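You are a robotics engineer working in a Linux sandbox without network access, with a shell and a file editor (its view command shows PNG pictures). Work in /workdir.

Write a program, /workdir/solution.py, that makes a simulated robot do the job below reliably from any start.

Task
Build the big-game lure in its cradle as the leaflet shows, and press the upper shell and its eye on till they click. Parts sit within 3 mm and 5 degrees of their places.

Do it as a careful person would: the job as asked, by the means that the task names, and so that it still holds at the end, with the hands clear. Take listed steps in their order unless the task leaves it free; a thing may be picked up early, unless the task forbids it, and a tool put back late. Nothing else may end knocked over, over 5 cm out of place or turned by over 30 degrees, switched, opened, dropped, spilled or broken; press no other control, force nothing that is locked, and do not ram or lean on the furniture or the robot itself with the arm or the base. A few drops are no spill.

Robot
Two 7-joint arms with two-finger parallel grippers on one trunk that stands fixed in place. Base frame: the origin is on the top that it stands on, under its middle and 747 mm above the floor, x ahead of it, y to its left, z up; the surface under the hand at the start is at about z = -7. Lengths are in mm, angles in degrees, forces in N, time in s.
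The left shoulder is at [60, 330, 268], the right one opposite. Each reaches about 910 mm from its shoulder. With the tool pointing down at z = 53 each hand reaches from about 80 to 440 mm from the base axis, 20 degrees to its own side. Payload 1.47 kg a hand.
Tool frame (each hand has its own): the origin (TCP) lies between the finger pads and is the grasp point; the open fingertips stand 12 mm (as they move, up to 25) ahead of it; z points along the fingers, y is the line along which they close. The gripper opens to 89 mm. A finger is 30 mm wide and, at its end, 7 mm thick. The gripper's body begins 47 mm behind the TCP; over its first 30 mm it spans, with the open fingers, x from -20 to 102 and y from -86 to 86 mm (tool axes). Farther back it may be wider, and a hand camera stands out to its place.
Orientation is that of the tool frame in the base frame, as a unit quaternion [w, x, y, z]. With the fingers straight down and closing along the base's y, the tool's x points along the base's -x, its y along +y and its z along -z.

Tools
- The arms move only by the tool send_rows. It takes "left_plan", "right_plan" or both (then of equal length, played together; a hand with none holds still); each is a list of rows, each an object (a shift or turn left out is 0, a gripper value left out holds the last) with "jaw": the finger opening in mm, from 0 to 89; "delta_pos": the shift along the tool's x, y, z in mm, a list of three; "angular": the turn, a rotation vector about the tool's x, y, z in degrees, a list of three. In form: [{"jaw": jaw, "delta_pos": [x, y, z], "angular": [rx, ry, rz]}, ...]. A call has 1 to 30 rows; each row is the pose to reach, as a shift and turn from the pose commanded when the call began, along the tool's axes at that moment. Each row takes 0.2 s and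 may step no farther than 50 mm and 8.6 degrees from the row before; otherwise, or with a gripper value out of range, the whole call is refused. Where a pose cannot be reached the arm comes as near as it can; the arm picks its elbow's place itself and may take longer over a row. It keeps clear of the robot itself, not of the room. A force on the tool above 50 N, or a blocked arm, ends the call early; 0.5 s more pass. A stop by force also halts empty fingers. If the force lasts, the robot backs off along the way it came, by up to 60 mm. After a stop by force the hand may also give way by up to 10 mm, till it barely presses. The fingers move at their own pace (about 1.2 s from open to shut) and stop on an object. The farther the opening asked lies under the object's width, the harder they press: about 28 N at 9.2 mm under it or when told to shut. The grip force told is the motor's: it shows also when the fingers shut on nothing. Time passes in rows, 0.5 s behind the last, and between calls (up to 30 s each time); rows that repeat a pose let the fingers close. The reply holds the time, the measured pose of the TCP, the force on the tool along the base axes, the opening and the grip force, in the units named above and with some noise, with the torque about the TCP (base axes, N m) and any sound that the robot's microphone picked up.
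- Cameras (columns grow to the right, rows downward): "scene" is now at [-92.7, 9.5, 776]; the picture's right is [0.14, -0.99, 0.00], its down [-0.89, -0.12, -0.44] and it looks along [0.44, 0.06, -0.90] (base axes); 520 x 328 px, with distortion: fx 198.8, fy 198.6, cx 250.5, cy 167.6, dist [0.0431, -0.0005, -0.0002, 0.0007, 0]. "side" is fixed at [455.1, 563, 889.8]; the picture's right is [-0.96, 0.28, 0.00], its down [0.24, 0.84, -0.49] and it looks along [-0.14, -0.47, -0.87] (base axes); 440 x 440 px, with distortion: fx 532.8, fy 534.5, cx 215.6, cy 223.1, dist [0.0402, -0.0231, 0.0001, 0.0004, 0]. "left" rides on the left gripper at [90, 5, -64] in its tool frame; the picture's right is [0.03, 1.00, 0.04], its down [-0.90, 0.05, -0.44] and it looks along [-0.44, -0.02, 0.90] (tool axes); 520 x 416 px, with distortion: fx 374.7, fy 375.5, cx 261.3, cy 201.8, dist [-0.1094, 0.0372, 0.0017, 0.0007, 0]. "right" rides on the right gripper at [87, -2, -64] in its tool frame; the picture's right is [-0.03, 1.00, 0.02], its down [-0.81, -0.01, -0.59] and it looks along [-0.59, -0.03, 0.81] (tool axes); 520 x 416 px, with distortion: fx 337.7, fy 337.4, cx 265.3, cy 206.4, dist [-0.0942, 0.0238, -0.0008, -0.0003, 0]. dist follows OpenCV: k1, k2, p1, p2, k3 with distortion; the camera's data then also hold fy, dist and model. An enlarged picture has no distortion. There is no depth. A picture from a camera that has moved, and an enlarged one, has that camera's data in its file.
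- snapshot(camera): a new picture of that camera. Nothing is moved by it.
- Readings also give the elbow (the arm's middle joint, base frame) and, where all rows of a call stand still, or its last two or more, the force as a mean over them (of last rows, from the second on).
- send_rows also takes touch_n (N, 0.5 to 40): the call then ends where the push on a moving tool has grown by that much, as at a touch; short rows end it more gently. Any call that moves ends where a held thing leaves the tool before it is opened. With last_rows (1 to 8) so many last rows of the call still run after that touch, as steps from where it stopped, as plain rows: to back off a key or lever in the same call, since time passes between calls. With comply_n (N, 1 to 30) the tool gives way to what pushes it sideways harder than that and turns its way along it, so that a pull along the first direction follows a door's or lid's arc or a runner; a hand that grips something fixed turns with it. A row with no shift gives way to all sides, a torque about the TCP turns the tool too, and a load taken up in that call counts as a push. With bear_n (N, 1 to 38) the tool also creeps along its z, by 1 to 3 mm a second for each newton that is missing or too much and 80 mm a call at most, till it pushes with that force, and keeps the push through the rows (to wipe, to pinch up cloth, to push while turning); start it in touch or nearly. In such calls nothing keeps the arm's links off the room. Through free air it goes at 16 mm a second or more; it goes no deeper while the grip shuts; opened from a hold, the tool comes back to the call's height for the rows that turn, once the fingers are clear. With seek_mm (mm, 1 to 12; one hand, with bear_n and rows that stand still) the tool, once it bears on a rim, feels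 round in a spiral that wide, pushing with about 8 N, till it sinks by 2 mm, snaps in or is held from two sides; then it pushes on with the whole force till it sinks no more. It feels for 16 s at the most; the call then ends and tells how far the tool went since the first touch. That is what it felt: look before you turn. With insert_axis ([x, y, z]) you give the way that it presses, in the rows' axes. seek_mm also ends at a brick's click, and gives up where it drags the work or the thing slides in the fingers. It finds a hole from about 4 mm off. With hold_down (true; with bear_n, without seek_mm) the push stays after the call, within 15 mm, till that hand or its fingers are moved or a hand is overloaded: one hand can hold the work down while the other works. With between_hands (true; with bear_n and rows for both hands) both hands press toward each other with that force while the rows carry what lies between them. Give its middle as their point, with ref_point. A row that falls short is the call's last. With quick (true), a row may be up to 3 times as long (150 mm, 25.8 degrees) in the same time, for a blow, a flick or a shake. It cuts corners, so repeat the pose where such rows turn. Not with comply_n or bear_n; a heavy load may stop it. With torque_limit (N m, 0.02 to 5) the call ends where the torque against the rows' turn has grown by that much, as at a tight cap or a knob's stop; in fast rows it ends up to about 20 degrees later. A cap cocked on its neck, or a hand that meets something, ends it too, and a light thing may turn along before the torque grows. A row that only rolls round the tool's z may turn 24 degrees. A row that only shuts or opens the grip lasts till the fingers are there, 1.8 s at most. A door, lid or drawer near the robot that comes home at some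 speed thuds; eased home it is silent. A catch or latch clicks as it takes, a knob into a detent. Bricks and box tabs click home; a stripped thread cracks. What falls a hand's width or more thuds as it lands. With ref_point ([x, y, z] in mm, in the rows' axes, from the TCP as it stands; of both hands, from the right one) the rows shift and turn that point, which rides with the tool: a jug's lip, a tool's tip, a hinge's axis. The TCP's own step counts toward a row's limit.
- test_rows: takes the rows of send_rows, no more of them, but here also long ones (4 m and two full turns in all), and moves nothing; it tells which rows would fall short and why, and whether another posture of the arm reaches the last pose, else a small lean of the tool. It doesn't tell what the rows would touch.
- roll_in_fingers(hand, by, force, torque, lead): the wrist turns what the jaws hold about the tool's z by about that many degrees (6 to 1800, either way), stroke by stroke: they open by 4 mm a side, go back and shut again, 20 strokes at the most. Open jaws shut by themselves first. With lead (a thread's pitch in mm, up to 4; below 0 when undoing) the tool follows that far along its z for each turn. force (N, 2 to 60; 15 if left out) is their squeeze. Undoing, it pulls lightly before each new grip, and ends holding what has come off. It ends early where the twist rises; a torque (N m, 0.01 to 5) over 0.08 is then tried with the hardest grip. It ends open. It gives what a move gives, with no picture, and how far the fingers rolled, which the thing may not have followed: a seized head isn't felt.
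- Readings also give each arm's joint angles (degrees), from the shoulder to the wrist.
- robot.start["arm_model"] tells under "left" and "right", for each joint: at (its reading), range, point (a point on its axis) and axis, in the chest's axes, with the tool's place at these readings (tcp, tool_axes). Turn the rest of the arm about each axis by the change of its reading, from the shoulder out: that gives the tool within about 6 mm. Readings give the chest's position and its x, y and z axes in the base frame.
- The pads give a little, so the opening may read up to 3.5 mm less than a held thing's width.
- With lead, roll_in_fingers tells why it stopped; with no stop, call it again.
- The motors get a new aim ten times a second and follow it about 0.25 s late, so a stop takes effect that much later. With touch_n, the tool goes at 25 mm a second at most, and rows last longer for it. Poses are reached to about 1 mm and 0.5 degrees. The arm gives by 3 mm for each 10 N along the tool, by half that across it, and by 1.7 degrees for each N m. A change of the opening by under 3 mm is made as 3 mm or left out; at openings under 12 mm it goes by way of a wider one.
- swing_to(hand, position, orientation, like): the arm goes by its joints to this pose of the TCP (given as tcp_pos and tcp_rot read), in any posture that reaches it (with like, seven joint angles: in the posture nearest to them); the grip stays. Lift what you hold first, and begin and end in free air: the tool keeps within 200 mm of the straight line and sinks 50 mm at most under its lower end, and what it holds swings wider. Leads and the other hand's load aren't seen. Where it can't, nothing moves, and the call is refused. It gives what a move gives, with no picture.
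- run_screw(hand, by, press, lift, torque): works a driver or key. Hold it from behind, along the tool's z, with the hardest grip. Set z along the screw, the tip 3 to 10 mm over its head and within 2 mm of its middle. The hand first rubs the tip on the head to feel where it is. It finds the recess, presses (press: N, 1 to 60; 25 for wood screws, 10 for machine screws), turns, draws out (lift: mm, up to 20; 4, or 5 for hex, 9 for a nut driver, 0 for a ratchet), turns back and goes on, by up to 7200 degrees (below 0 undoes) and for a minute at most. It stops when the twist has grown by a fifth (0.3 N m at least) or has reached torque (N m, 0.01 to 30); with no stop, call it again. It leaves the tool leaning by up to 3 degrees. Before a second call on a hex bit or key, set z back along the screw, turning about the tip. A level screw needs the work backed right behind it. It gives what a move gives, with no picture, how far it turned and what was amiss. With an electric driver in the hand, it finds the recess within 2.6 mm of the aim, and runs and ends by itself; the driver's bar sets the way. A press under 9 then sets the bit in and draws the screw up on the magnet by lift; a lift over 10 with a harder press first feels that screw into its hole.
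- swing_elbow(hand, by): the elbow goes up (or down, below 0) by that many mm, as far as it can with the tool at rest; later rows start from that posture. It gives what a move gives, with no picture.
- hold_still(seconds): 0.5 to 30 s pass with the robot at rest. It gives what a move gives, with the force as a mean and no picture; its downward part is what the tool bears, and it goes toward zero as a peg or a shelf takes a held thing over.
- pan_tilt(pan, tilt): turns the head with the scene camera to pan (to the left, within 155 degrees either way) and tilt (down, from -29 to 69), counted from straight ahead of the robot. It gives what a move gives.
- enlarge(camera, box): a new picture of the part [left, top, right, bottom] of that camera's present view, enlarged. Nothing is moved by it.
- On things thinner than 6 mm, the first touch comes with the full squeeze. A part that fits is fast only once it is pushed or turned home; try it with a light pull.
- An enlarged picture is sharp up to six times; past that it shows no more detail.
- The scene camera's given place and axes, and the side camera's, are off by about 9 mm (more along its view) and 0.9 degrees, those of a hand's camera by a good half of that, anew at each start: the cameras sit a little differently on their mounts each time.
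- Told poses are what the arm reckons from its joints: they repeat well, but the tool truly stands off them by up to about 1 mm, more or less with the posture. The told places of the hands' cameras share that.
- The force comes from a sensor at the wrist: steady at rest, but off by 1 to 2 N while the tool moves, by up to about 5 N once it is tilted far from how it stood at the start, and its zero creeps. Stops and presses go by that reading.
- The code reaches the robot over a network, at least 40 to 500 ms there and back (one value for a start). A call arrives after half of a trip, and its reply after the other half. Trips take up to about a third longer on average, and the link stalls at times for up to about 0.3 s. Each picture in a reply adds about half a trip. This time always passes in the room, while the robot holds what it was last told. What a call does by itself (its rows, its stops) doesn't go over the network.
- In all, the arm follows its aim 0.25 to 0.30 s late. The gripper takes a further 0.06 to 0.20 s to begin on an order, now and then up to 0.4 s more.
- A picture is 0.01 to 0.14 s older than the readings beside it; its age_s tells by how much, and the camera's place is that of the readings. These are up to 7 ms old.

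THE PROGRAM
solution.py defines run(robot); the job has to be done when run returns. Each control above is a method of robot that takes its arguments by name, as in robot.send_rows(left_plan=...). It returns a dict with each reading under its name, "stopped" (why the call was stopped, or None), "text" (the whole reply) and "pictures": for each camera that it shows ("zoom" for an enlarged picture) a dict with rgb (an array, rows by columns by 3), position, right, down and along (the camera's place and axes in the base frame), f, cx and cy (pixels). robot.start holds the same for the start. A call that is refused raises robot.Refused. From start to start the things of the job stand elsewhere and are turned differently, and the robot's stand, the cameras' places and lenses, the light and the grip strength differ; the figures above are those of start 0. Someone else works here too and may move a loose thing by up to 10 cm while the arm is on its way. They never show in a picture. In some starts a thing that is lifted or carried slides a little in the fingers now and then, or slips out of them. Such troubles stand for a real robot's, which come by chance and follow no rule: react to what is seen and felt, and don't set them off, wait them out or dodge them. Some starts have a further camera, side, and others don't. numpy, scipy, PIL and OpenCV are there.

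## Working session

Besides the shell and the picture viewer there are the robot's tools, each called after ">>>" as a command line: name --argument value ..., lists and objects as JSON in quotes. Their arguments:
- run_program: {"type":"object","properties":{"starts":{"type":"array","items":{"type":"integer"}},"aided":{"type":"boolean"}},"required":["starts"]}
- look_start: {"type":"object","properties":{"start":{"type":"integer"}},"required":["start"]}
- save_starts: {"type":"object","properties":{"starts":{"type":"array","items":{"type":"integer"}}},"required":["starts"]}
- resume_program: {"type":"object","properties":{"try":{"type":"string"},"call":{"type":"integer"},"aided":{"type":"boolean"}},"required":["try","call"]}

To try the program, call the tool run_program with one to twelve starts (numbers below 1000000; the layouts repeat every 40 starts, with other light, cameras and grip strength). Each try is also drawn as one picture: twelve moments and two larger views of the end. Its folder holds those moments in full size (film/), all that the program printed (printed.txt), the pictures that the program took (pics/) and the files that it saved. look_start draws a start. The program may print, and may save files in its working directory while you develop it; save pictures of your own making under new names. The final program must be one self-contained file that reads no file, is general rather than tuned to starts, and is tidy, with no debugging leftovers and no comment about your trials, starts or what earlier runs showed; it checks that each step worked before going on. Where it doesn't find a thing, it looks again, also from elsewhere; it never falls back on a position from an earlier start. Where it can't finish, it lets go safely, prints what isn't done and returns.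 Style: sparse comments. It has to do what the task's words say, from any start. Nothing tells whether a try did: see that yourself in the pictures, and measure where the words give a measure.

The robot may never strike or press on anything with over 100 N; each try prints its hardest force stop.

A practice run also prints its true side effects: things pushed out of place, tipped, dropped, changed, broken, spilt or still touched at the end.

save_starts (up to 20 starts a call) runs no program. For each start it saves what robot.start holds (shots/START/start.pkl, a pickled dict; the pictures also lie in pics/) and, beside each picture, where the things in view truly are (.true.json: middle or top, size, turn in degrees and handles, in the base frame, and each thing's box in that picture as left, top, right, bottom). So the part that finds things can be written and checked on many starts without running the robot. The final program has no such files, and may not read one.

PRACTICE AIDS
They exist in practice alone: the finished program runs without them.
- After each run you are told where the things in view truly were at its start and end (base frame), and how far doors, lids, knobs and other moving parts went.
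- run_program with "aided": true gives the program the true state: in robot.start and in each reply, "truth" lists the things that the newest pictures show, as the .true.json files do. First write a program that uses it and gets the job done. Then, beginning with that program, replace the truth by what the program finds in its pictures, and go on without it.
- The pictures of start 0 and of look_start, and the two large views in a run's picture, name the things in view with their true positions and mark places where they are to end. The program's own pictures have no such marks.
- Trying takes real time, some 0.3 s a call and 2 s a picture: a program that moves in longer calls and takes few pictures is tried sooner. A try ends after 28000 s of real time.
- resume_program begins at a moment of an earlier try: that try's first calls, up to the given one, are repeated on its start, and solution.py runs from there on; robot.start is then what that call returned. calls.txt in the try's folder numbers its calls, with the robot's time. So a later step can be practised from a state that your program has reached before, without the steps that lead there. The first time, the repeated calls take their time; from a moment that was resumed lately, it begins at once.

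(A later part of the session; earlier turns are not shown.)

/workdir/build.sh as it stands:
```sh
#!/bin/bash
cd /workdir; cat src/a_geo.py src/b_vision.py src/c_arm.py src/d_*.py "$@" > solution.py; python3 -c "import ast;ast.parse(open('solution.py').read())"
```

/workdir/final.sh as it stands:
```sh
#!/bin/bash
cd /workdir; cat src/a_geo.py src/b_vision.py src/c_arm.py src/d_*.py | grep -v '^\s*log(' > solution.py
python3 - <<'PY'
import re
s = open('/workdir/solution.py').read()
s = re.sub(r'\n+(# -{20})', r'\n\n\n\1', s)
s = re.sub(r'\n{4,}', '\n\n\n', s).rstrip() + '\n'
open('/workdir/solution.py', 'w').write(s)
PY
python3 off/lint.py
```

View /workdir/v/show.png

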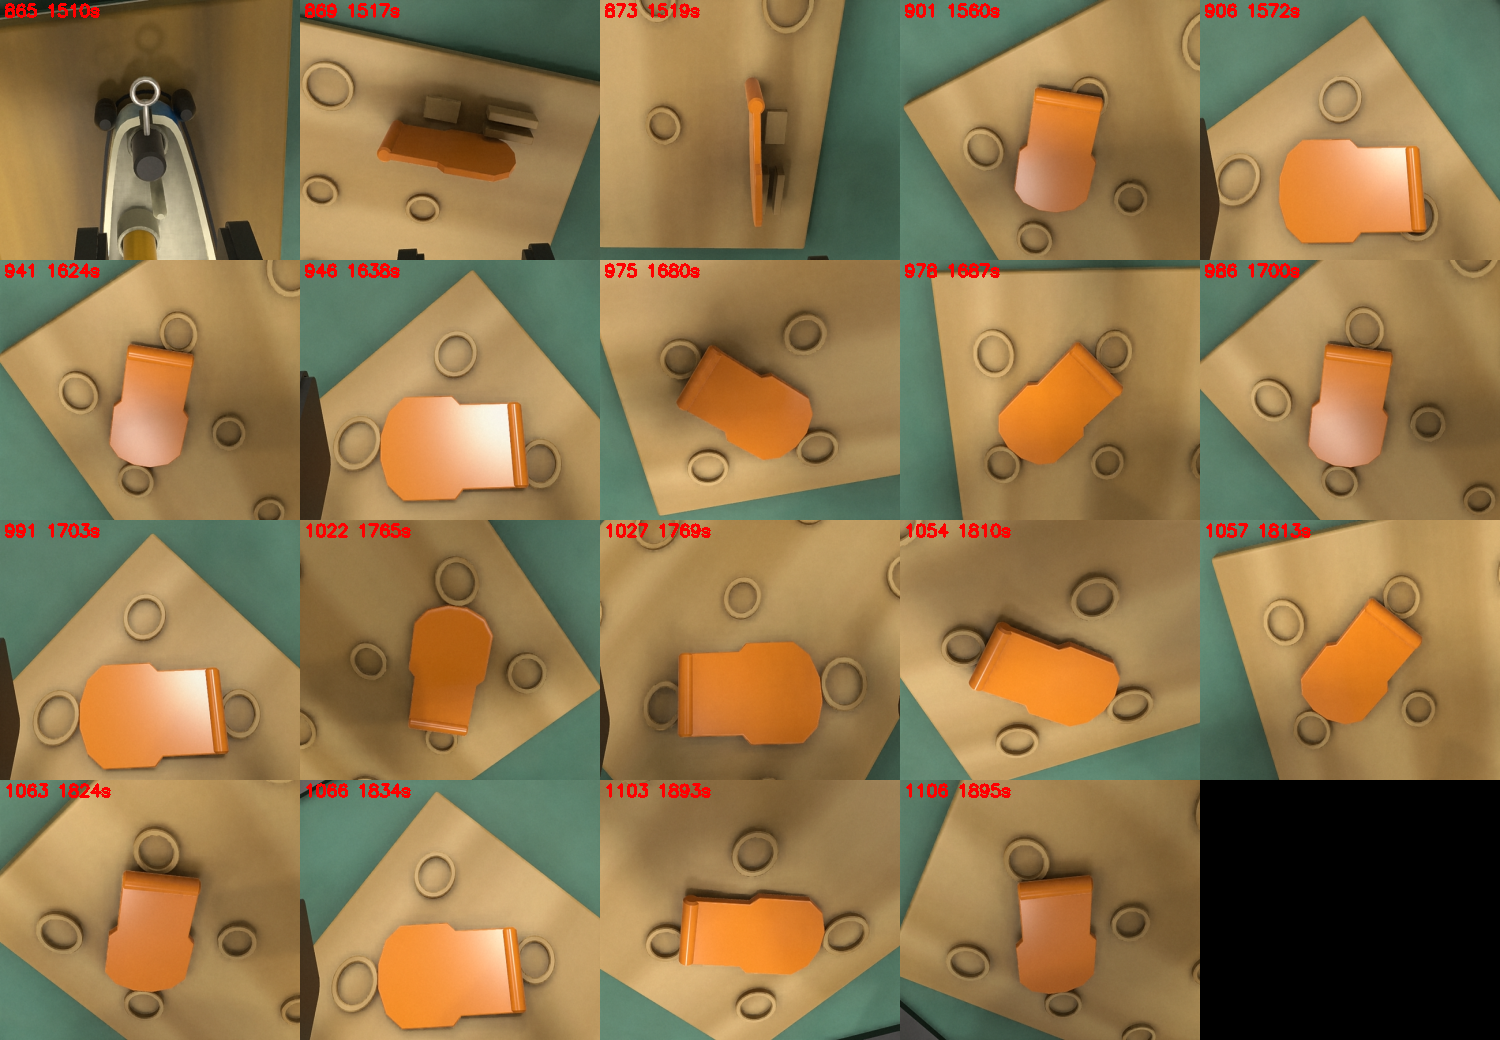

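```bash
cd /workdir && ./build.sh src/dev.py && sed -n '/^def raised_ground/,$p' src/b_vision.py && grep -n "def hand_gap" -B32 -A12 src/a_geo.py
```

```text
def raised_ground(view, table, parts):
    """Points on the boards and cloths that the view shows."""
    flat, points = view.plan(view.on_level(view.rays(view.size / 2), table + BOARD_HEIGHT), 300, 3.0)
    blockers = [(solid, part.pose) for part in parts for solid in part.shape.solids]
    free = view.shows(points.reshape(-1, 3), blockers, 1.0).reshape(flat.shape[:2])
    boards = grown(grown(wooden(flat) & free, -2.5), 2.1)
    cloths = grown(grown((flat[..., 1] < 0.53 * flat[..., 0]) & free, -8), 5)
    cloths[::2] = cloths[:, ::2] = False
    return np.concatenate([points[boards]] + [points[cloths] + z * UP for z in (20, 40, 60)])
288-    return np.sqrt(55 ** 2 - (opening / 2 - 9) ** 2) - 30
289-
290-
291-def finger_boxes(opening):
292-    """Spans in x, y and z of the fingers, in the tool frame."""
293-    tip, pad = tip_reach(opening), opening / 2
294-    boxes = []
295-    for side in (-1, 1):
296-        boxes += [[(-15.5, 15.5), sorted((side * pad, side * (pad + 7))), (tip - 42, tip)],
297-                  [(-9, 9), sorted((side * pad, side * (pad + 13))), (tip - 42, tip - 8)],
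298-                  [(-15.5, 15.5), sorted((side * (pad + 2), side * (pad + 42))), (-60, tip - 40)]]
299-    return boxes
300-
301-
302-def hand_boxes(opening):
303-    body = [[(-38, 38), (-58, 58), (-150, -45)], [(-62, -30), (-18, 18), (-116, -72)],
304-            [(30, 114), (-24, 24), (-125, -56)], [(-60, 60), (-60, 60), (-300, -150)]]
305-    return np.array(finger_boxes(opening) + body, float)
306-
307-
308-HAND_BOXES = hand_boxes(30)
309-HAND_CORNERS = np.concatenate([grid(*box) for box in [*hand_boxes(89), *finger_boxes(18)]])
310-
311-
312-def tool_yaw(pose):
313-    return heading(pose[:3, 1]) + 90
314-
315-
316-def lowest(pose, load=NOTHING):
317-    return apply(pose, np.r_[HAND_CORNERS, load])[:, 2].min()
318-
319-
320:def hand_gap(pose, opening, points):
321-    """How far the hand at this pose stays from the points."""
322-    local = apply(inv(pose), points)
323-    local = local[(np.abs(local - [26, 0, -132]) < [98, max(70, opening / 2 + 52), 168]).all(1), None]
324-    boxes = hand_boxes(opening)
325-    return np.maximum(boxes[..., 0] - local, local - boxes[..., 1]).max(2).min(initial=10.0)
```

>>> run_program --starts '[2013,2020,3001,3002,3003,3004,3005,3006]'

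```text
start 2013: the program ran to its end; ended at 1052 s after 626 calls; force stops 0; side effects: none; picture: runs/032_start2013/film.png
truly, at the start (base frame, mm): lure cradle middle [258.0, -2.0, 14.0], turned -178.0 degrees; lower lure shell middle [254.0, 235.0, 19.0], turned 105.0 degrees; brass weight middle [318.0, -181.0, 19.0], turned 144.0 degrees; brass weight middle [239.0, -180.0, 10.0], turned -28.0 degrees; brass weight middle [294.0, -193.0, 19.0], turned -41.0 degrees; lure rattle middle [402.0, -146.0, 19.0], turned 37.0 degrees; lure rattle middle [371.0, -140.0, 19.0], turned 165.0 degrees; hook hanger middle [422.0, -313.0, 9.0], turned 113.0 degrees; hook hanger middle [322.0, -220.0, 18.0], turned 77.0 degrees; hook hanger middle [325.0, -305.0, 18.0], turned 20.0 degrees; diving lip middle [381.0, -267.0, 23.0], turned -82.0 degrees; upper lure shell middle [331.0, 247.0, 17.0], turned -62.0 degrees; lure eye middle [289.0, -319.0, 17.0], turned -86.0 degrees; lure leaflet middle [568.0, 24.0, 129.0], turned -74.0 degrees; orange t-shirt middle [435.0, -511.0, 28.0], its own corners (two of the hem, then the upper outer ends) [[449.0, -588.0, -2.0], [431.0, -518.0, -2.0], [527.0, -450.0, -2.0], [365.0, -574.0, -2.0]], the middle of its top edge [447.0, -425.0, 2.0], 21% lying open; lure fittings board middle [337.0, -233.0, 6.0], turned -86.0 degrees
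truly, at the end (base frame, mm): lure cradle middle [258.0, -2.0, 14.0], turned -178.0 degrees; lower lure shell middle [258.0, -10.0, 31.0], turned -179.0 degrees; brass weight middle [311.0, -1.0, 35.0], turned 152.0 degrees; brass weight middle [260.0, 3.0, 35.0], turned -83.0 degrees; brass weight middle [285.0, 2.0, 35.0], turned -78.0 degrees; lure rattle middle [243.0, -23.0, 35.0], turned 67.0 degrees; lure rattle middle [211.0, -21.0, 35.0], turned -83.0 degrees; hook hanger middle [227.0, 15.0, 34.0], turned 89.0 degrees; hook hanger middle [150.0, -12.0, 34.0], turned -178.0 degrees; hook hanger middle [366.0, -8.0, 34.0], turned 1.0 degrees; diving lip middle [173.0, 15.0, 36.0], turned 128.0 degrees; upper lure shell middle [258.0, -10.0, 47.0], turned -179.0 degrees; lure eye middle [173.0, -15.0, 58.0], turned -21.0 degrees; folded orange t-shirt middle [159.0, -531.0, 28.0], turned -82.0 degrees; orange t-shirt middle [435.0, -511.0, 28.0], its own corners (two of the hem, then the upper outer ends) [[449.0, -588.0, -2.0], [431.0, -518.0, -2.0], [527.0, -450.0, -2.0], [365.0, -574.0, -2.0]], the middle of its top edge [447.0, -425.0, 2.0], 21% lying open; folded orange t-shirt middle [169.0, -526.0, 7.0], turned -85.0 degrees
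Trying again: the part slipped out of the fingers.
Trying again: the part slipped out of the fingers.
The lure is built.

start 2020: the program ran to its end; ended at 1010 s after 724 calls; force stops 0; side effects: none; picture: runs/032_start2020/film.png
truly, at the start (base frame, mm): lure cradle middle [223.0, 136.0, 10.0], turned 9.0 degrees; lower lure shell middle [179.0, 421.0, 16.0], turned 102.0 degrees; brass weight middle [258.0, -145.0, 7.0], turned -169.0 degrees; brass weight middle [338.0, -136.0, 16.0], turned -83.0 degrees; brass weight middle [264.0, -254.0, 1.0], turned 86.0 degrees; lure rattle middle [463.0, -287.0, 7.0], turned -115.0 degrees; lure rattle middle [386.0, -98.0, 7.0], turned 4.0 degrees; hook hanger middle [415.0, -196.0, 18.0], turned 180.0 degrees; hook hanger middle [319.0, -338.0, 6.0], turned -104.0 degrees; hook hanger middle [355.0, -276.0, 15.0], turned -52.0 degrees; diving lip middle [410.0, -296.0, 20.0], turned -78.0 degrees; upper lure shell middle [284.0, 398.0, 14.0], turned 124.0 degrees; lure eye middle [304.0, -292.0, 15.0], turned 69.0 degrees; lure leaflet middle [556.0, 69.0, 128.0], turned -79.0 degrees; lure fittings board middle [364.0, -221.0, 5.0], turned -93.0 degrees; orange t-shirt middle [484.0, -473.0, 27.0], its own corners (two of the hem, then the upper outer ends) [[504.0, -549.0, -3.0], [481.0, -481.0, -3.0], [571.0, -405.0, -4.0], [419.0, -542.0, -4.0]], the middle of its top edge [489.0, -387.0, 0.0], 21% lying open
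truly, at the end (base frame, mm): lure cradle middle [246.0, 65.0, 10.0], turned 13.0 degrees; lower lure shell middle [244.0, 72.0, 26.0], turned 13.0 degrees; brass weight middle [223.0, 57.0, 29.0], turned 154.0 degrees; brass weight middle [200.0, 56.0, 29.0], turned -37.0 degrees; brass weight middle [245.0, 61.0, 29.0], turned -19.0 degrees; lure rattle middle [254.0, 87.0, 29.0], turned -60.0 degrees; lure rattle middle [282.0, 91.0, 29.0], turned -13.0 degrees; hook hanger middle [152.0, 51.0, 28.0], turned -168.0 degrees; hook hanger middle [274.0, 56.0, 28.0], turned -78.0 degrees; hook hanger middle [336.0, 94.0, 28.0], turned 13.0 degrees; diving lip middle [324.0, 66.0, 30.0], turned -36.0 degrees; upper lure shell middle [244.0, 72.0, 40.0], turned 13.0 degrees; lure eye middle [316.0, 92.0, 49.0], turned 111.0 degrees; folded orange t-shirt middle [211.0, -515.0, 26.0], turned -77.0 degrees; lure body board middle [253.0, 366.0, 0.0], turned -72.0 degrees; folded orange t-shirt middle [220.0, -509.0, 5.0], turned -80.0 degrees
Trying again: the fingertips did not meet the work where it was seen.
Trying again: the part slipped out of the fingers.
Trying again: the part slipped out of the fingers.
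The lure is built.

start 3001: the program ran to its end; ended at 1092 s after 598 calls; force stops 0; side effects: none; picture: runs/032_start3001/film.png
truly, at the start (base frame, mm): lure cradle middle [277.0, 68.0, 10.0], turned 119.0 degrees; lower lure shell middle [294.0, 450.0, 16.0], turned 112.0 degrees; brass weight middle [433.0, -177.0, 16.0], turned -8.0 degrees; brass weight middle [265.0, -246.0, 7.0], turned -126.0 degrees; brass weight middle [233.0, -162.0, 1.0], turned 111.0 degrees; lure rattle middle [400.0, -287.0, 16.0], turned -103.0 degrees; lure rattle middle [380.0, -85.0, 16.0], turned -135.0 degrees; hook hanger middle [353.0, -124.0, 15.0], turned 126.0 degrees; hook hanger middle [443.0, -245.0, 15.0], turned 124.0 degrees; hook hanger middle [380.0, -233.0, 15.0], turned 111.0 degrees; diving lip middle [429.0, -249.0, 20.0], turned -74.0 degrees; upper lure shell middle [187.0, 391.0, 14.0], turned -77.0 degrees; lure eye middle [327.0, -297.0, 15.0], turned -73.0 degrees; orange t-shirt middle [467.0, -462.0, 26.0], its own corners (two of the hem, then the upper outer ends) [[486.0, -539.0, -4.0], [464.0, -470.0, -4.0], [555.0, -396.0, -5.0], [402.0, -530.0, -5.0]], the middle of its top edge [474.0, -376.0, -1.0], 21% lying open; lure leaflet middle [555.0, 189.0, 127.0], turned -90.0 degrees; lure fittings board middle [356.0, -202.0, 4.0], turned -73.0 degrees
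truly, at the end (base frame, mm): lure cradle middle [277.0, 68.0, 10.0], turned 119.0 degrees; lower lure shell middle [271.0, 64.0, 27.0], turned 119.0 degrees; brass weight middle [301.0, 23.0, 30.0], turned 32.0 degrees; brass weight middle [293.0, 46.0, 30.0], turned -95.0 degrees; brass weight middle [283.0, 68.0, 30.0], turned 77.0 degrees; lure rattle middle [241.0, 98.0, 30.0], turned -7.0 degrees; lure rattle middle [253.0, 70.0, 30.0], turned -150.0 degrees; hook hanger middle [279.0, 100.0, 29.0], turned 30.0 degrees; hook hanger middle [320.0, -26.0, 29.0], turned -62.0 degrees; hook hanger middle [222.0, 153.0, 29.0], turned 119.0 degrees; diving lip middle [254.0, 148.0, 31.0], turned 69.0 degrees; upper lure shell middle [271.0, 64.0, 42.0], turned 119.0 degrees; lure eye middle [229.0, 133.0, 52.0], turned -21.0 degrees; folded orange t-shirt middle [194.0, -500.0, 25.0], turned -78.0 degrees; lure body board middle [255.0, 392.0, -1.0], turned -75.0 degrees; folded orange t-shirt middle [203.0, -494.0, 4.0], turned -81.0 degrees
The lure is built.

start 3002: the program ran to its end; ended at 1588 s after 920 calls; force stops 0; side effects: none; picture: runs/032_start3002/film.png
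truly, at the start (base frame, mm): lure cradle middle [278.0, 3.0, 12.0], turned -102.0 degrees; lower lure shell middle [241.0, 323.0, 18.0], turned 99.0 degrees; brass weight middle [206.0, -177.0, 19.0], turned -58.0 degrees; brass weight middle [293.0, -200.0, 19.0], turned 12.0 degrees; brass weight middle [265.0, -197.0, 19.0], turned -142.0 degrees; lure rattle middle [199.0, -228.0, 19.0], turned -66.0 degrees; lure rattle middle [251.0, -384.0, 19.0], turned -149.0 degrees; hook hanger middle [269.0, -302.0, 17.0], turned 66.0 degrees; hook hanger middle [321.0, -376.0, 17.0], turned -94.0 degrees; hook hanger middle [215.0, -371.0, 17.0], turned 23.0 degrees; diving lip middle [300.0, -351.0, 22.0], turned -100.0 degrees; upper lure shell middle [387.0, 385.0, 14.0], turned 109.0 degrees; lure eye middle [186.0, -361.0, 18.0], turned -100.0 degrees; lure leaflet middle [567.0, 61.0, 130.0], turned -101.0 degrees; orange t-shirt middle [287.0, -575.0, 29.0], its own corners (two of the hem, then the upper outer ends) [[285.0, -655.0, -2.0], [282.0, -582.0, -2.0], [389.0, -535.0, -2.0], [205.0, -623.0, -2.0]], the middle of its top edge [316.0, -494.0, 2.0], 21% lying open; lure fittings board middle [255.0, -287.0, 7.0], turned -100.0 degrees
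truly, at the end (base frame, mm): lure cradle middle [278.0, 3.0, 12.0], turned -102.0 degrees; lower lure shell middle [286.0, 1.0, 28.0], turned -101.0 degrees; brass weight middle [275.0, 5.0, 31.0], turned -51.0 degrees; brass weight middle [281.0, 27.0, 31.0], turned 51.0 degrees; brass weight middle [289.0, 48.0, 31.0], turned -78.0 degrees; lure rattle middle [288.0, -42.0, 31.0], turned -20.0 degrees; lure rattle middle [295.0, -15.0, 31.0], turned -149.0 degrees; hook hanger middle [258.0, -21.0, 30.0], turned 168.0 degrees; hook hanger middle [267.0, -94.0, 30.0], turned -101.0 degrees; hook hanger middle [305.0, 95.0, 30.0], turned 78.0 degrees; diving lip middle [248.0, -68.0, 32.0], turned -153.0 degrees; upper lure shell middle [286.0, 1.0, 42.0], turned -101.0 degrees; lure eye middle [274.0, -74.0, 52.0], turned -95.0 degrees; orange t-shirt middle [287.0, -575.0, 29.0], its own corners (two of the hem, then the upper outer ends) [[285.0, -655.0, -2.0], [282.0, -582.0, -2.0], [389.0, -535.0, -2.0], [205.0, -623.0, -2.0]], the middle of its top edge [316.0, -494.0, 2.0], 21% lying open; lure body board middle [307.0, 326.0, 2.0], turned -75.0 degrees; lure fittings board middle [255.0, -288.0, 7.0], turned -100.0 degrees
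Trying again: the part slipped out of the fingers.
Trying again: the part slipped out of the fingers.
Trying again: the part slipped out of the fingers.
Trying again: the part slipped out of the fingers.
Trying again: the part slipped out of the fingers.
Trying again: the lip is not in the hand as it should be.
Trying again: the part slipped out of the fingers.
Trying again: the lip is not where it was.
Trying again: the lip is not where it was.
The lure is built.

start 3003: the program ran to its end; ended at 1441 s after 787 calls; force stops 0; side effects: none; picture: runs/032_start3003/film.png
truly, at the start (base frame, mm): lure cradle middle [248.0, -82.0, 6.0], turned 3.0 degrees; lower lure shell middle [396.0, 213.0, 12.0], turned -113.0 degrees; brass weight middle [268.0, -445.0, 13.0], turned -30.0 degrees; brass weight middle [311.0, -418.0, 13.0], turned 40.0 degrees; brass weight middle [226.0, -302.0, 13.0], turned -94.0 degrees; lure rattle middle [262.0, -245.0, 13.0], turned -2.0 degrees; lure rattle middle [171.0, -292.0, 3.0], turned 50.0 degrees; hook hanger middle [321.0, -363.0, 12.0], turned -15.0 degrees; hook hanger middle [224.0, -423.0, 12.0], turned -111.0 degrees; hook hanger middle [316.0, -256.0, 12.0], turned 105.0 degrees; diving lip middle [294.0, -403.0, 17.0], turned -105.0 degrees; upper lure shell middle [287.0, 271.0, 10.0], turned 67.0 degrees; lure eye middle [184.0, -402.0, 13.0], turned -105.0 degrees; lure leaflet middle [554.0, -58.0, 124.0], turned -105.0 degrees; folded orange t-shirt middle [16.0, -587.0, 22.0], turned -96.0 degrees; folded orange t-shirt middle [26.0, -585.0, 1.0], turned -98.0 degrees
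truly, at the end (base frame, mm): lure cradle middle [248.0, -82.0, 6.0], turned 3.0 degrees; lower lure shell middle [247.0, -74.0, 22.0], turned 3.0 degrees; brass weight middle [200.0, -83.0, 25.0], turned 11.0 degrees; brass weight middle [223.0, -85.0, 25.0], turned 74.0 degrees; brass weight middle [246.0, -86.0, 25.0], turned 41.0 degrees; lure rattle middle [288.0, -62.0, 25.0], turned 176.0 degrees; lure rattle middle [259.0, -61.0, 25.0], turned 86.0 degrees; hook hanger middle [343.0, -69.0, 24.0], turned 3.0 degrees; hook hanger middle [274.0, -95.0, 24.0], turned -87.0 degrees; hook hanger middle [151.0, -79.0, 24.0], turned -178.0 degrees; diving lip middle [325.0, -95.0, 26.0], turned -48.0 degrees; upper lure shell middle [247.0, -74.0, 36.0], turned 3.0 degrees; lure eye middle [322.0, -67.0, 46.0], turned 21.0 degrees; orange t-shirt middle [288.0, -633.0, 23.0], its own corners (two of the hem, then the upper outer ends) [[283.0, -712.0, -8.0], [283.0, -640.0, -8.0], [391.0, -596.0, -8.0], [205.0, -678.0, -8.0]], the middle of its top edge [320.0, -553.0, -4.0], 21% lying open; lure fittings board middle [257.0, -337.0, 1.0], turned -105.0 degrees; lure body board middle [334.0, 228.0, -4.0], turned -105.0 degrees
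Trying again: the part slipped out of the fingers.
Trying again: the part slipped out of the fingers.
Trying again: the rattle is not where it was.
Trying again: the part slipped out of the fingers.
The lure is built.

start 3004: the program ran to its end; ended at 756 s after 551 calls; force stops 0; side effects: none; picture: runs/032_start3004/film.png
truly, at the start (base frame, mm): lure cradle middle [266.0, -196.0, 15.0], turned 105.0 degrees; lower lure shell middle [164.0, 161.0, 19.0], turned 126.0 degrees; brass weight middle [425.0, -451.0, 20.0], turned -44.0 degrees; brass weight middle [309.0, -407.0, 20.0], turned -106.0 degrees; brass weight middle [311.0, -368.0, 20.0], turned -100.0 degrees; lure rattle middle [395.0, -356.0, 20.0], turned 33.0 degrees; lure rattle middle [350.0, -392.0, 23.0], turned 167.0 degrees; hook hanger middle [436.0, -526.0, 19.0], turned 9.0 degrees; hook hanger middle [269.0, -489.0, 11.0], turned 108.0 degrees; hook hanger middle [375.0, -454.0, 19.0], turned -168.0 degrees; diving lip middle [408.0, -515.0, 24.0], turned -85.0 degrees; upper lure shell middle [319.0, 118.0, 18.0], turned 96.0 degrees; lure eye middle [324.0, -542.0, 18.0], turned -79.0 degrees; lure leaflet middle [581.0, -129.0, 131.0], turned -85.0 degrees; lure fittings board middle [359.0, -455.0, 7.0], turned -79.0 degrees; lure body board middle [265.0, 112.0, 2.0], turned -84.0 degrees
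truly, at the end (base frame, mm): lure cradle middle [266.0, -196.0, 15.0], turned 105.0 degrees; lower lure shell middle [259.0, -198.0, 32.0], turned 105.0 degrees; brass weight middle [273.0, -197.0, 36.0], turned 70.0 degrees; brass weight middle [280.0, -247.0, 36.0], turned -62.0 degrees; brass weight middle [277.0, -222.0, 36.0], turned 8.0 degrees; lure rattle middle [243.0, -187.0, 36.0], turned 50.0 degrees; lure rattle middle [237.0, -156.0, 36.0], turned -102.0 degrees; hook hanger middle [287.0, -302.0, 35.0], turned -77.0 degrees; hook hanger middle [231.0, -94.0, 35.0], turned 105.0 degrees; hook hanger middle [277.0, -163.0, 35.0], turned 15.0 degrees; diving lip middle [263.0, -109.0, 37.0], turned 55.0 degrees; upper lure shell middle [259.0, -198.0, 49.0], turned 105.0 degrees; lure eye middle [234.0, -117.0, 59.0], turned 14.0 degrees; lure fittings board middle [359.0, -455.0, 7.0], turned -79.0 degrees; folded orange t-shirt middle [188.0, -758.0, 29.0], turned -80.0 degrees; folded orange t-shirt middle [198.0, -752.0, 8.0], turned -83.0 degrees
The lure is built.

start 3005: the program ran to its end; ended at 708 s after 551 calls; force stops 0; side effects: none; picture: runs/032_start3005/film.png
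truly, at the start (base frame, mm): lure cradle middle [298.0, -33.0, 14.0], turned -101.0 degrees; lower lure shell middle [422.0, 209.0, 19.0], turned 126.0 degrees; brass weight middle [176.0, -328.0, 19.0], turned 7.0 degrees; brass weight middle [248.0, -398.0, 11.0], turned -60.0 degrees; brass weight middle [275.0, -326.0, 19.0], turned -138.0 degrees; lure rattle middle [208.0, -339.0, 19.0], turned -177.0 degrees; lure rattle middle [177.0, -270.0, 19.0], turned 56.0 degrees; hook hanger middle [287.0, -414.0, 9.0], turned 180.0 degrees; hook hanger middle [354.0, -325.0, 9.0], turned 26.0 degrees; hook hanger middle [223.0, -239.0, 18.0], turned -62.0 degrees; diving lip middle [297.0, -332.0, 23.0], turned -94.0 degrees; upper lure shell middle [313.0, 333.0, 16.0], turned -95.0 degrees; lure eye middle [191.0, -362.0, 16.0], turned -94.0 degrees; lure leaflet middle [576.0, 34.0, 129.0], turned -102.0 degrees; orange t-shirt middle [276.0, -592.0, 28.0], its own corners (two of the hem, then the upper outer ends) [[267.0, -671.0, -2.0], [271.0, -598.0, -2.0], [382.0, -561.0, -2.0], [191.0, -632.0, -2.0]], the middle of its top edge [313.0, -514.0, 2.0], 21% lying open; folded orange t-shirt middle [7.0, -531.0, 28.0], turned -99.0 degrees
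truly, at the end (base frame, mm): lure cradle middle [298.0, -33.0, 14.0], turned -101.0 degrees; lower lure shell middle [306.0, -34.0, 31.0], turned -100.0 degrees; brass weight middle [294.0, -29.0, 35.0], turned 58.0 degrees; brass weight middle [309.0, 20.0, 35.0], turned -73.0 degrees; brass weight middle [300.0, -4.0, 35.0], turned -89.0 degrees; lure rattle middle [317.0, -50.0, 35.0], turned -83.0 degrees; lure rattle middle [308.0, -81.0, 35.0], turned 83.0 degrees; hook hanger middle [275.0, -58.0, 34.0], turned 172.0 degrees; hook hanger middle [286.0, -140.0, 34.0], turned -100.0 degrees; hook hanger middle [326.0, 73.0, 34.0], turned 78.0 degrees; diving lip middle [265.0, -112.0, 36.0], turned -151.0 degrees; upper lure shell middle [306.0, -34.0, 47.0], turned -100.0 degrees; lure eye middle [294.0, -118.0, 58.0], turned -98.0 degrees; orange t-shirt middle [276.0, -592.0, 28.0], its own corners (two of the hem, then the upper outer ends) [[267.0, -671.0, -2.0], [271.0, -598.0, -2.0], [382.0, -561.0, -2.0], [191.0, -632.0, -2.0]], the middle of its top edge [313.0, -514.0, 2.0], 21% lying open; lure body board middle [354.0, 265.0, 1.0], turned -101.0 degrees; lure fittings board middle [252.0, -292.0, 6.0], turned -94.0 degrees
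The lure is built.

start 3006: the program ran to its end; ended at 795 s after 539 calls; force stops 0; side effects: none; picture: runs/032_start3006/film.png
truly, at the start (base frame, mm): lure cradle middle [255.0, -73.0, 7.0], turned -173.0 degrees; lower lure shell middle [241.0, 259.0, 13.0], turned 81.0 degrees; brass weight middle [215.0, -216.0, 4.0], turned 50.0 degrees; brass weight middle [220.0, -284.0, 4.0], turned -52.0 degrees; brass weight middle [344.0, -223.0, 14.0], turned 78.0 degrees; lure rattle middle [266.0, -194.0, 14.0], turned -101.0 degrees; lure rattle middle [345.0, -202.0, 14.0], turned -16.0 degrees; hook hanger middle [389.0, -409.0, 12.0], turned -38.0 degrees; hook hanger middle [297.0, -367.0, 12.0], turned -79.0 degrees; hook hanger middle [408.0, -309.0, 12.0], turned 6.0 degrees; diving lip middle [372.0, -358.0, 17.0], turned -95.0 degrees; upper lure shell middle [352.0, 259.0, 11.0], turned -95.0 degrees; lure eye middle [259.0, -378.0, 13.0], turned -95.0 degrees; orange t-shirt middle [399.0, -577.0, 24.0], its own corners (two of the hem, then the upper outer ends) [[409.0, -656.0, -7.0], [395.0, -585.0, -7.0], [494.0, -522.0, -7.0], [326.0, -637.0, -7.0]], the middle of its top edge [416.0, -493.0, -3.0], 21% lying open; lure leaflet middle [580.0, 48.0, 125.0], turned -82.0 degrees; lure fittings board middle [322.0, -299.0, 2.0], turned -95.0 degrees
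truly, at the end (base frame, mm): lure cradle middle [255.0, -73.0, 7.0], turned -173.0 degrees; lower lure shell middle [255.0, -81.0, 23.0], turned -172.0 degrees; brass weight middle [279.0, -68.0, 26.0], turned -172.0 degrees; brass weight middle [256.0, -69.0, 26.0], turned -27.0 degrees; brass weight middle [302.0, -68.0, 26.0], turned 45.0 degrees; lure rattle middle [215.0, -96.0, 26.0], turned -119.0 degrees; lure rattle middle [243.0, -94.0, 26.0], turned 8.0 degrees; hook hanger middle [226.0, -61.0, 25.0], turned 98.0 degrees; hook hanger middle [160.0, -93.0, 25.0], turned -172.0 degrees; hook hanger middle [351.0, -68.0, 25.0], turned 8.0 degrees; diving lip middle [177.0, -67.0, 27.0], turned 135.0 degrees; upper lure shell middle [255.0, -81.0, 37.0], turned -172.0 degrees; lure eye middle [180.0, -94.0, 47.0], turned 42.0 degrees; lure body board middle [307.0, 263.0, -4.0], turned -86.0 degrees; orange t-shirt middle [399.0, -577.0, 24.0], its own corners (two of the hem, then the upper outer ends) [[409.0, -656.0, -7.0], [395.0, -585.0, -7.0], [494.0, -522.0, -7.0], [326.0, -637.0, -7.0]], the middle of its top edge [416.0, -493.0, -3.0], 21% lying open; folded orange t-shirt middle [123.0, -583.0, 23.0], turned -85.0 degrees
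The lure is built.
```

```bash
cd /workdir && grep -n "^def \|^class \|^    def " src/a_geo.py src/b_vision.py && sed -n '/^class Part/,/^def find_shell/p' src/b_vision.py | head -150
```

```text
src/a_geo.py:18:def shift(x=0.0, y=0.0, z=0.0):
src/a_geo.py:24:def turn(x=0.0, y=0.0, z=0.0):
src/a_geo.py:30:def inv(pose):
src/a_geo.py:34:def apply(pose, points):
src/a_geo.py:38:def norm(v):
src/a_geo.py:42:def unit(v):
src/a_geo.py:46:def wrap(angle):
src/a_geo.py:50:def heading(v):
src/a_geo.py:54:def angle_between(a, b):
src/a_geo.py:58:def rotvec(pose):
src/a_geo.py:62:def nudged(pose, twist, pivot):
src/a_geo.py:67:def round_about(pose, step=10):
src/a_geo.py:71:def levelled(pose):
src/a_geo.py:75:def facing_down(yaw, lean=0.0):
src/a_geo.py:106:def circle(radius, x=0.0, y=0.0, z=0.0, count=48):
src/a_geo.py:111:def lathe(profile, x=0.0, y=0.0, count=48):
src/a_geo.py:115:def grid(xs, ys, zs):
src/a_geo.py:119:def polyline(corners, pieces=4):
src/a_geo.py:125:def mark(line, half_width=0.0, tone=0, normal=UP):
src/a_geo.py:133:def ring_mark(radius, x, y, z, count=24, **style):
src/a_geo.py:137:def outline(inset=0.0, z=0.0, count=160):
src/a_geo.py:146:class Solid:
src/a_geo.py:149:    def __init__(self, corners):
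src/a_geo.py:155:    def blocks(self, eye, points, grow):
src/a_geo.py:163:    def drape(self, line):
src/a_geo.py:167:    def cloud(self, step):
src/a_geo.py:173:class Shape:
src/a_geo.py:176:    def __init__(self, scale, solids, marks, hollow=False):
src/a_geo.py:190:    def outline_marks(self, solid, pixels, eye):
src/a_geo.py:203:    def seen_marks(self, pose, view):
src/a_geo.py:219:def cradle_shape(scale):
src/a_geo.py:225:def lower_shape(scale):
src/a_geo.py:238:def upper_shape(scale):
src/a_geo.py:249:def cylinder_shape(scale, kind):
src/a_geo.py:260:def lip_shape(scale):
src/a_geo.py:274:def eye_shape(scale):
src/a_geo.py:279:def make_shapes(scale):
src/a_geo.py:286:def tip_reach(opening):
src/a_geo.py:291:def finger_boxes(opening):
src/a_geo.py:302:def hand_boxes(opening):
src/a_geo.py:312:def tool_yaw(pose):
src/a_geo.py:316:def lowest(pose, load=NOTHING):
src/a_geo.py:320:def hand_gap(pose, opening, points):
src/b_vision.py:4:def camera_pose(picture):
src/b_vision.py:10:def hidden(eye, points, blockers, grow=0.4):
src/b_vision.py:19:class View:
src/b_vision.py:22:    def __init__(self, pictures, mount_error=np.eye(4), balance=1.0):
src/b_vision.py:44:    def correct(self, mount_error):
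src/b_vision.py:48:    def project(self, points):
src/b_vision.py:52:    def rays(self, pixels):
src/b_vision.py:56:    def on_level(self, rays, z):
src/b_vision.py:59:    def pixel_size(self, point):
src/b_vision.py:62:    def sample(self, pixels, blur=0.0):
src/b_vision.py:66:    def colours(self, points):
src/b_vision.py:69:    def frames(self, points):
src/b_vision.py:73:    def shows(self, points, blockers=(), grow=0.4):
src/b_vision.py:76:    def plan(self, centre, radius, pixel):
src/b_vision.py:83:def match(shape, poses, view, radius, pixel, keep=1, blockers=()):
src/b_vision.py:122:def trace(shape, pose, view, reach, blockers=()):
src/b_vision.py:154:def robust_step(jacobian, residuals, weights, widths, sigmas, offset):
src/b_vision.py:164:def fit(shape, pose, views, sigmas, reaches=(1.5, 1.0, 0.6, 0.4), axes=np.eye(3), blockers=()):
src/b_vision.py:192:def surest(fits):
src/b_vision.py:196:def best_fit(shape, poses, views, sigmas, **options):
src/b_vision.py:200:def solve_mount(shape, sightings, scale_sigma, height=None):
src/b_vision.py:210:    def unpack(x):
src/b_vision.py:214:    def residuals(x):
src/b_vision.py:233:class Part:
src/b_vision.py:234:    def __init__(self, kind, shape, pose):
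src/b_vision.py:238:    def centre(self):
src/b_vision.py:242:    def lying(self):
src/b_vision.py:245:    def cloud(self):
src/b_vision.py:248:    def settle(self, view, floor):
src/b_vision.py:255:    def silhouette(self, view):
src/b_vision.py:263:def solids_of(parts, hollow_too=False):
src/b_vision.py:267:def grown(mask, pixels):
src/b_vision.py:274:def green(rgb):
src/b_vision.py:278:def wooden(rgb):
src/b_vision.py:283:def difference(rgb, other):
src/b_vision.py:289:def kinds_coloured(colour):
src/b_vision.py:298:def has_its_colour(part, view, blockers):
src/b_vision.py:308:def rests(kind):
src/b_vision.py:316:def readings_at(pixel, kind, shape, view, level, known, may_lean):
src/b_vision.py:321:    def readings(poses, radius, sigmas, reaches):
src/b_vision.py:345:def standing_out(flat, shells):
src/b_vision.py:355:def coincide(part, other, view):
src/b_vision.py:361:def find_fittings(shapes, view, table, level_at, known, lost):
src/b_vision.py:390:def find_shell(kind, shape, view, level):
src/b_vision.py:404:def with_ring(shape, pose, views, blockers=(), within=180):
src/b_vision.py:424:def relocate(part, views, blockers):
src/b_vision.py:448:def bumps_around(part, others, view, level):
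src/b_vision.py:456:def boards_beside(part, others, views, level):
src/b_vision.py:466:def raised_ground(view, table, parts):
class Part:
    def __init__(self, kind, shape, pose):
        self.kind, self.shape, self.pose = kind, shape, pose

    @property
    def centre(self):
        return apply(self.pose, self.shape.centre)

    @property
    def lying(self):
        return self.pose[2, 2] < 0.7

    def cloud(self):
        return apply(self.pose, self.shape.cloud)

    def settle(self, view, floor):
        """Mends what a view measures badly: the tilt of a lip that lies flat, and a depth beyond the floor."""
        normal, sight = self.pose[:3, 1] * np.sign(self.pose[2, 1]), view.eye - self.centre
        if self.kind == "lip" and normal[2] > 0.988:
            self.pose = nudged(self.pose, np.r_[0, 0, 0, np.degrees(np.cross(normal, UP))], self.centre)
        self.pose = shift(*(sight * max(0, floor - self.cloud()[:, 2].min()) / sight[2])) @ self.pose

    def silhouette(self, view):
        mask = np.zeros(view.rgb.shape[:2], np.uint8)
        for solid in self.shape.solids:
            pixels = view.project(apply(self.pose, solid.corners)).clip(-2e4, 2e4).round().astype(np.int32)
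            cv2.fillConvexPoly(mask, cv2.convexHull(pixels), 1)
        return mask


def solids_of(parts, hollow_too=False):
    return [(solid, part.pose) for part in parts if hollow_too or not part.shape.hollow for solid in part.shape.solids]


def grown(mask, pixels):
    """The mask widened by so many pixels, or narrowed for a negative number."""
    if pixels < 0:
        return cv2.distanceTransform((mask > 0).astype(np.uint8), cv2.DIST_L2, 3) > -pixels
    return cv2.distanceTransform((mask == 0).astype(np.uint8), cv2.DIST_L2, 3) <= pixels


def green(rgb):
    return rgb[..., 1] > 1.05 * rgb[..., 0] + 3


def wooden(rgb):
    r, g, b = np.moveaxis(rgb, -1, 0)
    return ~green(rgb) & (g > 0.58 * r) & (g > 65) & (b < 0.88 * g)


def difference(rgb, other):
    """How much two colours differ in hue, and in brightness."""
    r, g, b = np.moveaxis(np.log((rgb.clip(0) + 10) / (other.clip(0) + 10)), -1, 0)
    return np.hypot(r - g, 0.7 * (b - g)), np.abs(g)


def kinds_coloured(colour):
    """The kinds of fitting that may have this colour."""
    r, g, b = colour + 3
    yellow = b < 0.6 * g and 0.4 * r < g < 1.4 * r
    allowed = {"weight": yellow or min(r, g) > 215, "eye": yellow, "lip": b < 0.62 * g and 0.35 * r < g < 0.8 * r,
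               "rattle": g < 0.68 * r and g - b < 0.3 * r, "hanger": g < 125 and 0.7 * r < g < 1.5 * r and b > 0.42 * g}
    return [kind for kind in allowed if allowed[kind]]


def has_its_colour(part, view, blockers):
    body = apply(part.pose, part.shape.solids[0].cloud(3))
    seen = view.shows(body, blockers)
    if seen.mean() < 0.5:
        return False
    colour = np.median(view.colours(body[seen]), axis=0)
    hue, tone = np.median(difference(colour, view.colours(circle(part.shape.radius + 6, *part.centre))), axis=1)
    return part.kind in kinds_coloured(colour) and (tone > 0.25 if part.kind == "hanger" else hue > 0.2)


def rests(kind):
    """The ways in which a part of this kind may lie on level ground, each with the yaws worth trying."""
    full, upright, fallen = range(0, 360, 8), np.eye(4), turn(x=90)
    ways = {"hanger": [(upright, full), (fallen, full)], "eye": [(upright, [0]), (fallen, full), (turn(x=180), [0])],
            "lip": [(upright, full), (turn(y=-7), full), (fallen, full)]}
    return ways.get(kind, [(upright, [0]), (fallen, full[:23])])


def readings_at(pixel, kind, shape, view, level, known, may_lean):
    """Parts of this kind that might explain the spot at the pixel, each with how well it does."""
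    spot = view.on_level(view.rays(pixel), level)
    blockers = solids_of([part for part in known if norm(part.centre - spot) < 55 + part.shape.radius])

    def readings(poses, radius, sigmas, reaches):
        for pose in match(shape, poses, view, radius, 0.7, 3, blockers):
            pose, share = fit(shape, pose, [view], sigmas, reaches, blockers=blockers)
            if pose[2, 2] < 0 and kind != "eye":
                pose = nudged(pose, np.r_[0, 0, 0, 180 * pose[:3, 0]], apply(pose, shape.centre))
            if has_its_colour(Part(kind, shape, pose), view, blockers):
                yield Part(kind, shape, pose), share

    level_ones = []
    for rest, yaws in rests(kind):
        rest = rest @ shift(*-shape.centre)
        spot = view.on_level(view.rays(pixel), level + 4 * (kind == "eye") - apply(rest, shape.cloud)[:, 2].min())
        level_ones += readings([shift(*spot) @ turn(z=yaw) @ rest for yaw in yaws], 32 if kind == "lip" else 12,
                               [5, 5, 4, 2, 2, 5], (2, 1.4, 1, 0.6))
    found = [(part, share - (0.05 if kind in ("eye", "lip") else 0.1) * part.lying) for part, share in level_ones]
    for part, share in sorted(level_ones, key=lambda entry: -entry[1])[:3]:
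        if may_lean and share > 0.3 and surest(found)[1] < 0.72:
            tilts = grid((0, -20, 20, -40, 40), (0, -20, 20, -40, 40), (0, -12, 12))
            poses = [nudged(part.pose, np.r_[0, 0, 0, tilt], part.centre) for tilt in tilts]
            found += [(other, merit - (0.06 if kind == "lip" else 0.14))
                      for other, merit in readings(poses, 12, [5, 5, 8, 8, 8, 8], (3, 2, 2, 1.4, 1, 0.6))]
    return found


def standing_out(flat, shells):
    """How much each cell of a plan in mm differs from the ground around it; long or large things don't count."""
    hue, tone = difference(flat, cv2.medianBlur(flat.clip(0, 255).astype(np.uint8), 71).astype(np.float32))
    contrast = cv2.GaussianBlur(cv2.medianBlur(hue + 0.6 * tone, 5), (0, 0), 3)
    ends = circle(40, 40, 40)[:24, :2].round().astype(int).tolist()
    lines = [cv2.line(np.zeros((81, 81), np.uint8), (x, y), (80 - x, 80 - y), 1) for x, y in ends]
    contrast -= np.max([cv2.morphologyEx(contrast, cv2.MORPH_OPEN, line) for line in lines], axis=0)
    return contrast * ~grown(flat.max(2) < 2, 8) * ~grown(grown(~green(flat) & ~wooden(flat) & ~shells, -20), 34)


def coincide(part, other, view):
    """Whether the two parts are two readings of one thing in the view."""
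    apart = part.centre - other.centre
    return norm(apart) < 25 and norm(np.cross(apart, unit(part.centre - view.eye))) < 10


def find_fittings(shapes, view, table, level_at, known, lost):
    """Fittings of these shapes, other than the known parts, each with how well it fits. Lost kinds may lie any way."""
    middle = view.on_level(view.rays(view.size / 2), table + 18)
    flat, points = view.plan(middle, min(300, view.size[0] * view.pixel_size(middle)), 1.0)
    coarse = view.on_level(points[::2, ::2] - view.eye, table + 28)
    free = view.shows(coarse.reshape(-1, 3), grow=4).reshape(coarse.shape[:2])
    pixels = view.project(points)
    columns, rows = np.moveaxis(np.clip(pixels, 0, view.size - 1).astype(int), 2, 0)
    shells = sum((part.silhouette(view)[rows, columns] for part in known if "shell" in part.kind), 0 * rows) > 0
    contrast = standing_out(flat, shells) * free.repeat(2, 0).repeat(2, 1)[:len(flat), :len(flat)]
    found, explained = {}, [part for part in known if "shell" not in part.kind]
    for _ in range(40):
        while explained:
            contrast *= ~grown(explained.pop().silhouette(view)[rows, columns], 4)
        cell = np.unravel_index(contrast.argmax(), contrast.shape)
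        if contrast[cell] < 0.2:
            break
        colours = view.colours(circle(4, *points[cell], 6))
        kinds = sorted({kind for colour in [flat[cell], *colours] for kind in kinds_coloured(colour) if kind in shapes})
        part, share = surest(reading for kind in kinds for reading in readings_at(
            pixels[cell], kind, shapes[kind], view, level_at(points[cell]), [*known, *found], kind in lost))
        log(seen=(part, share, contrast[cell], _))
```

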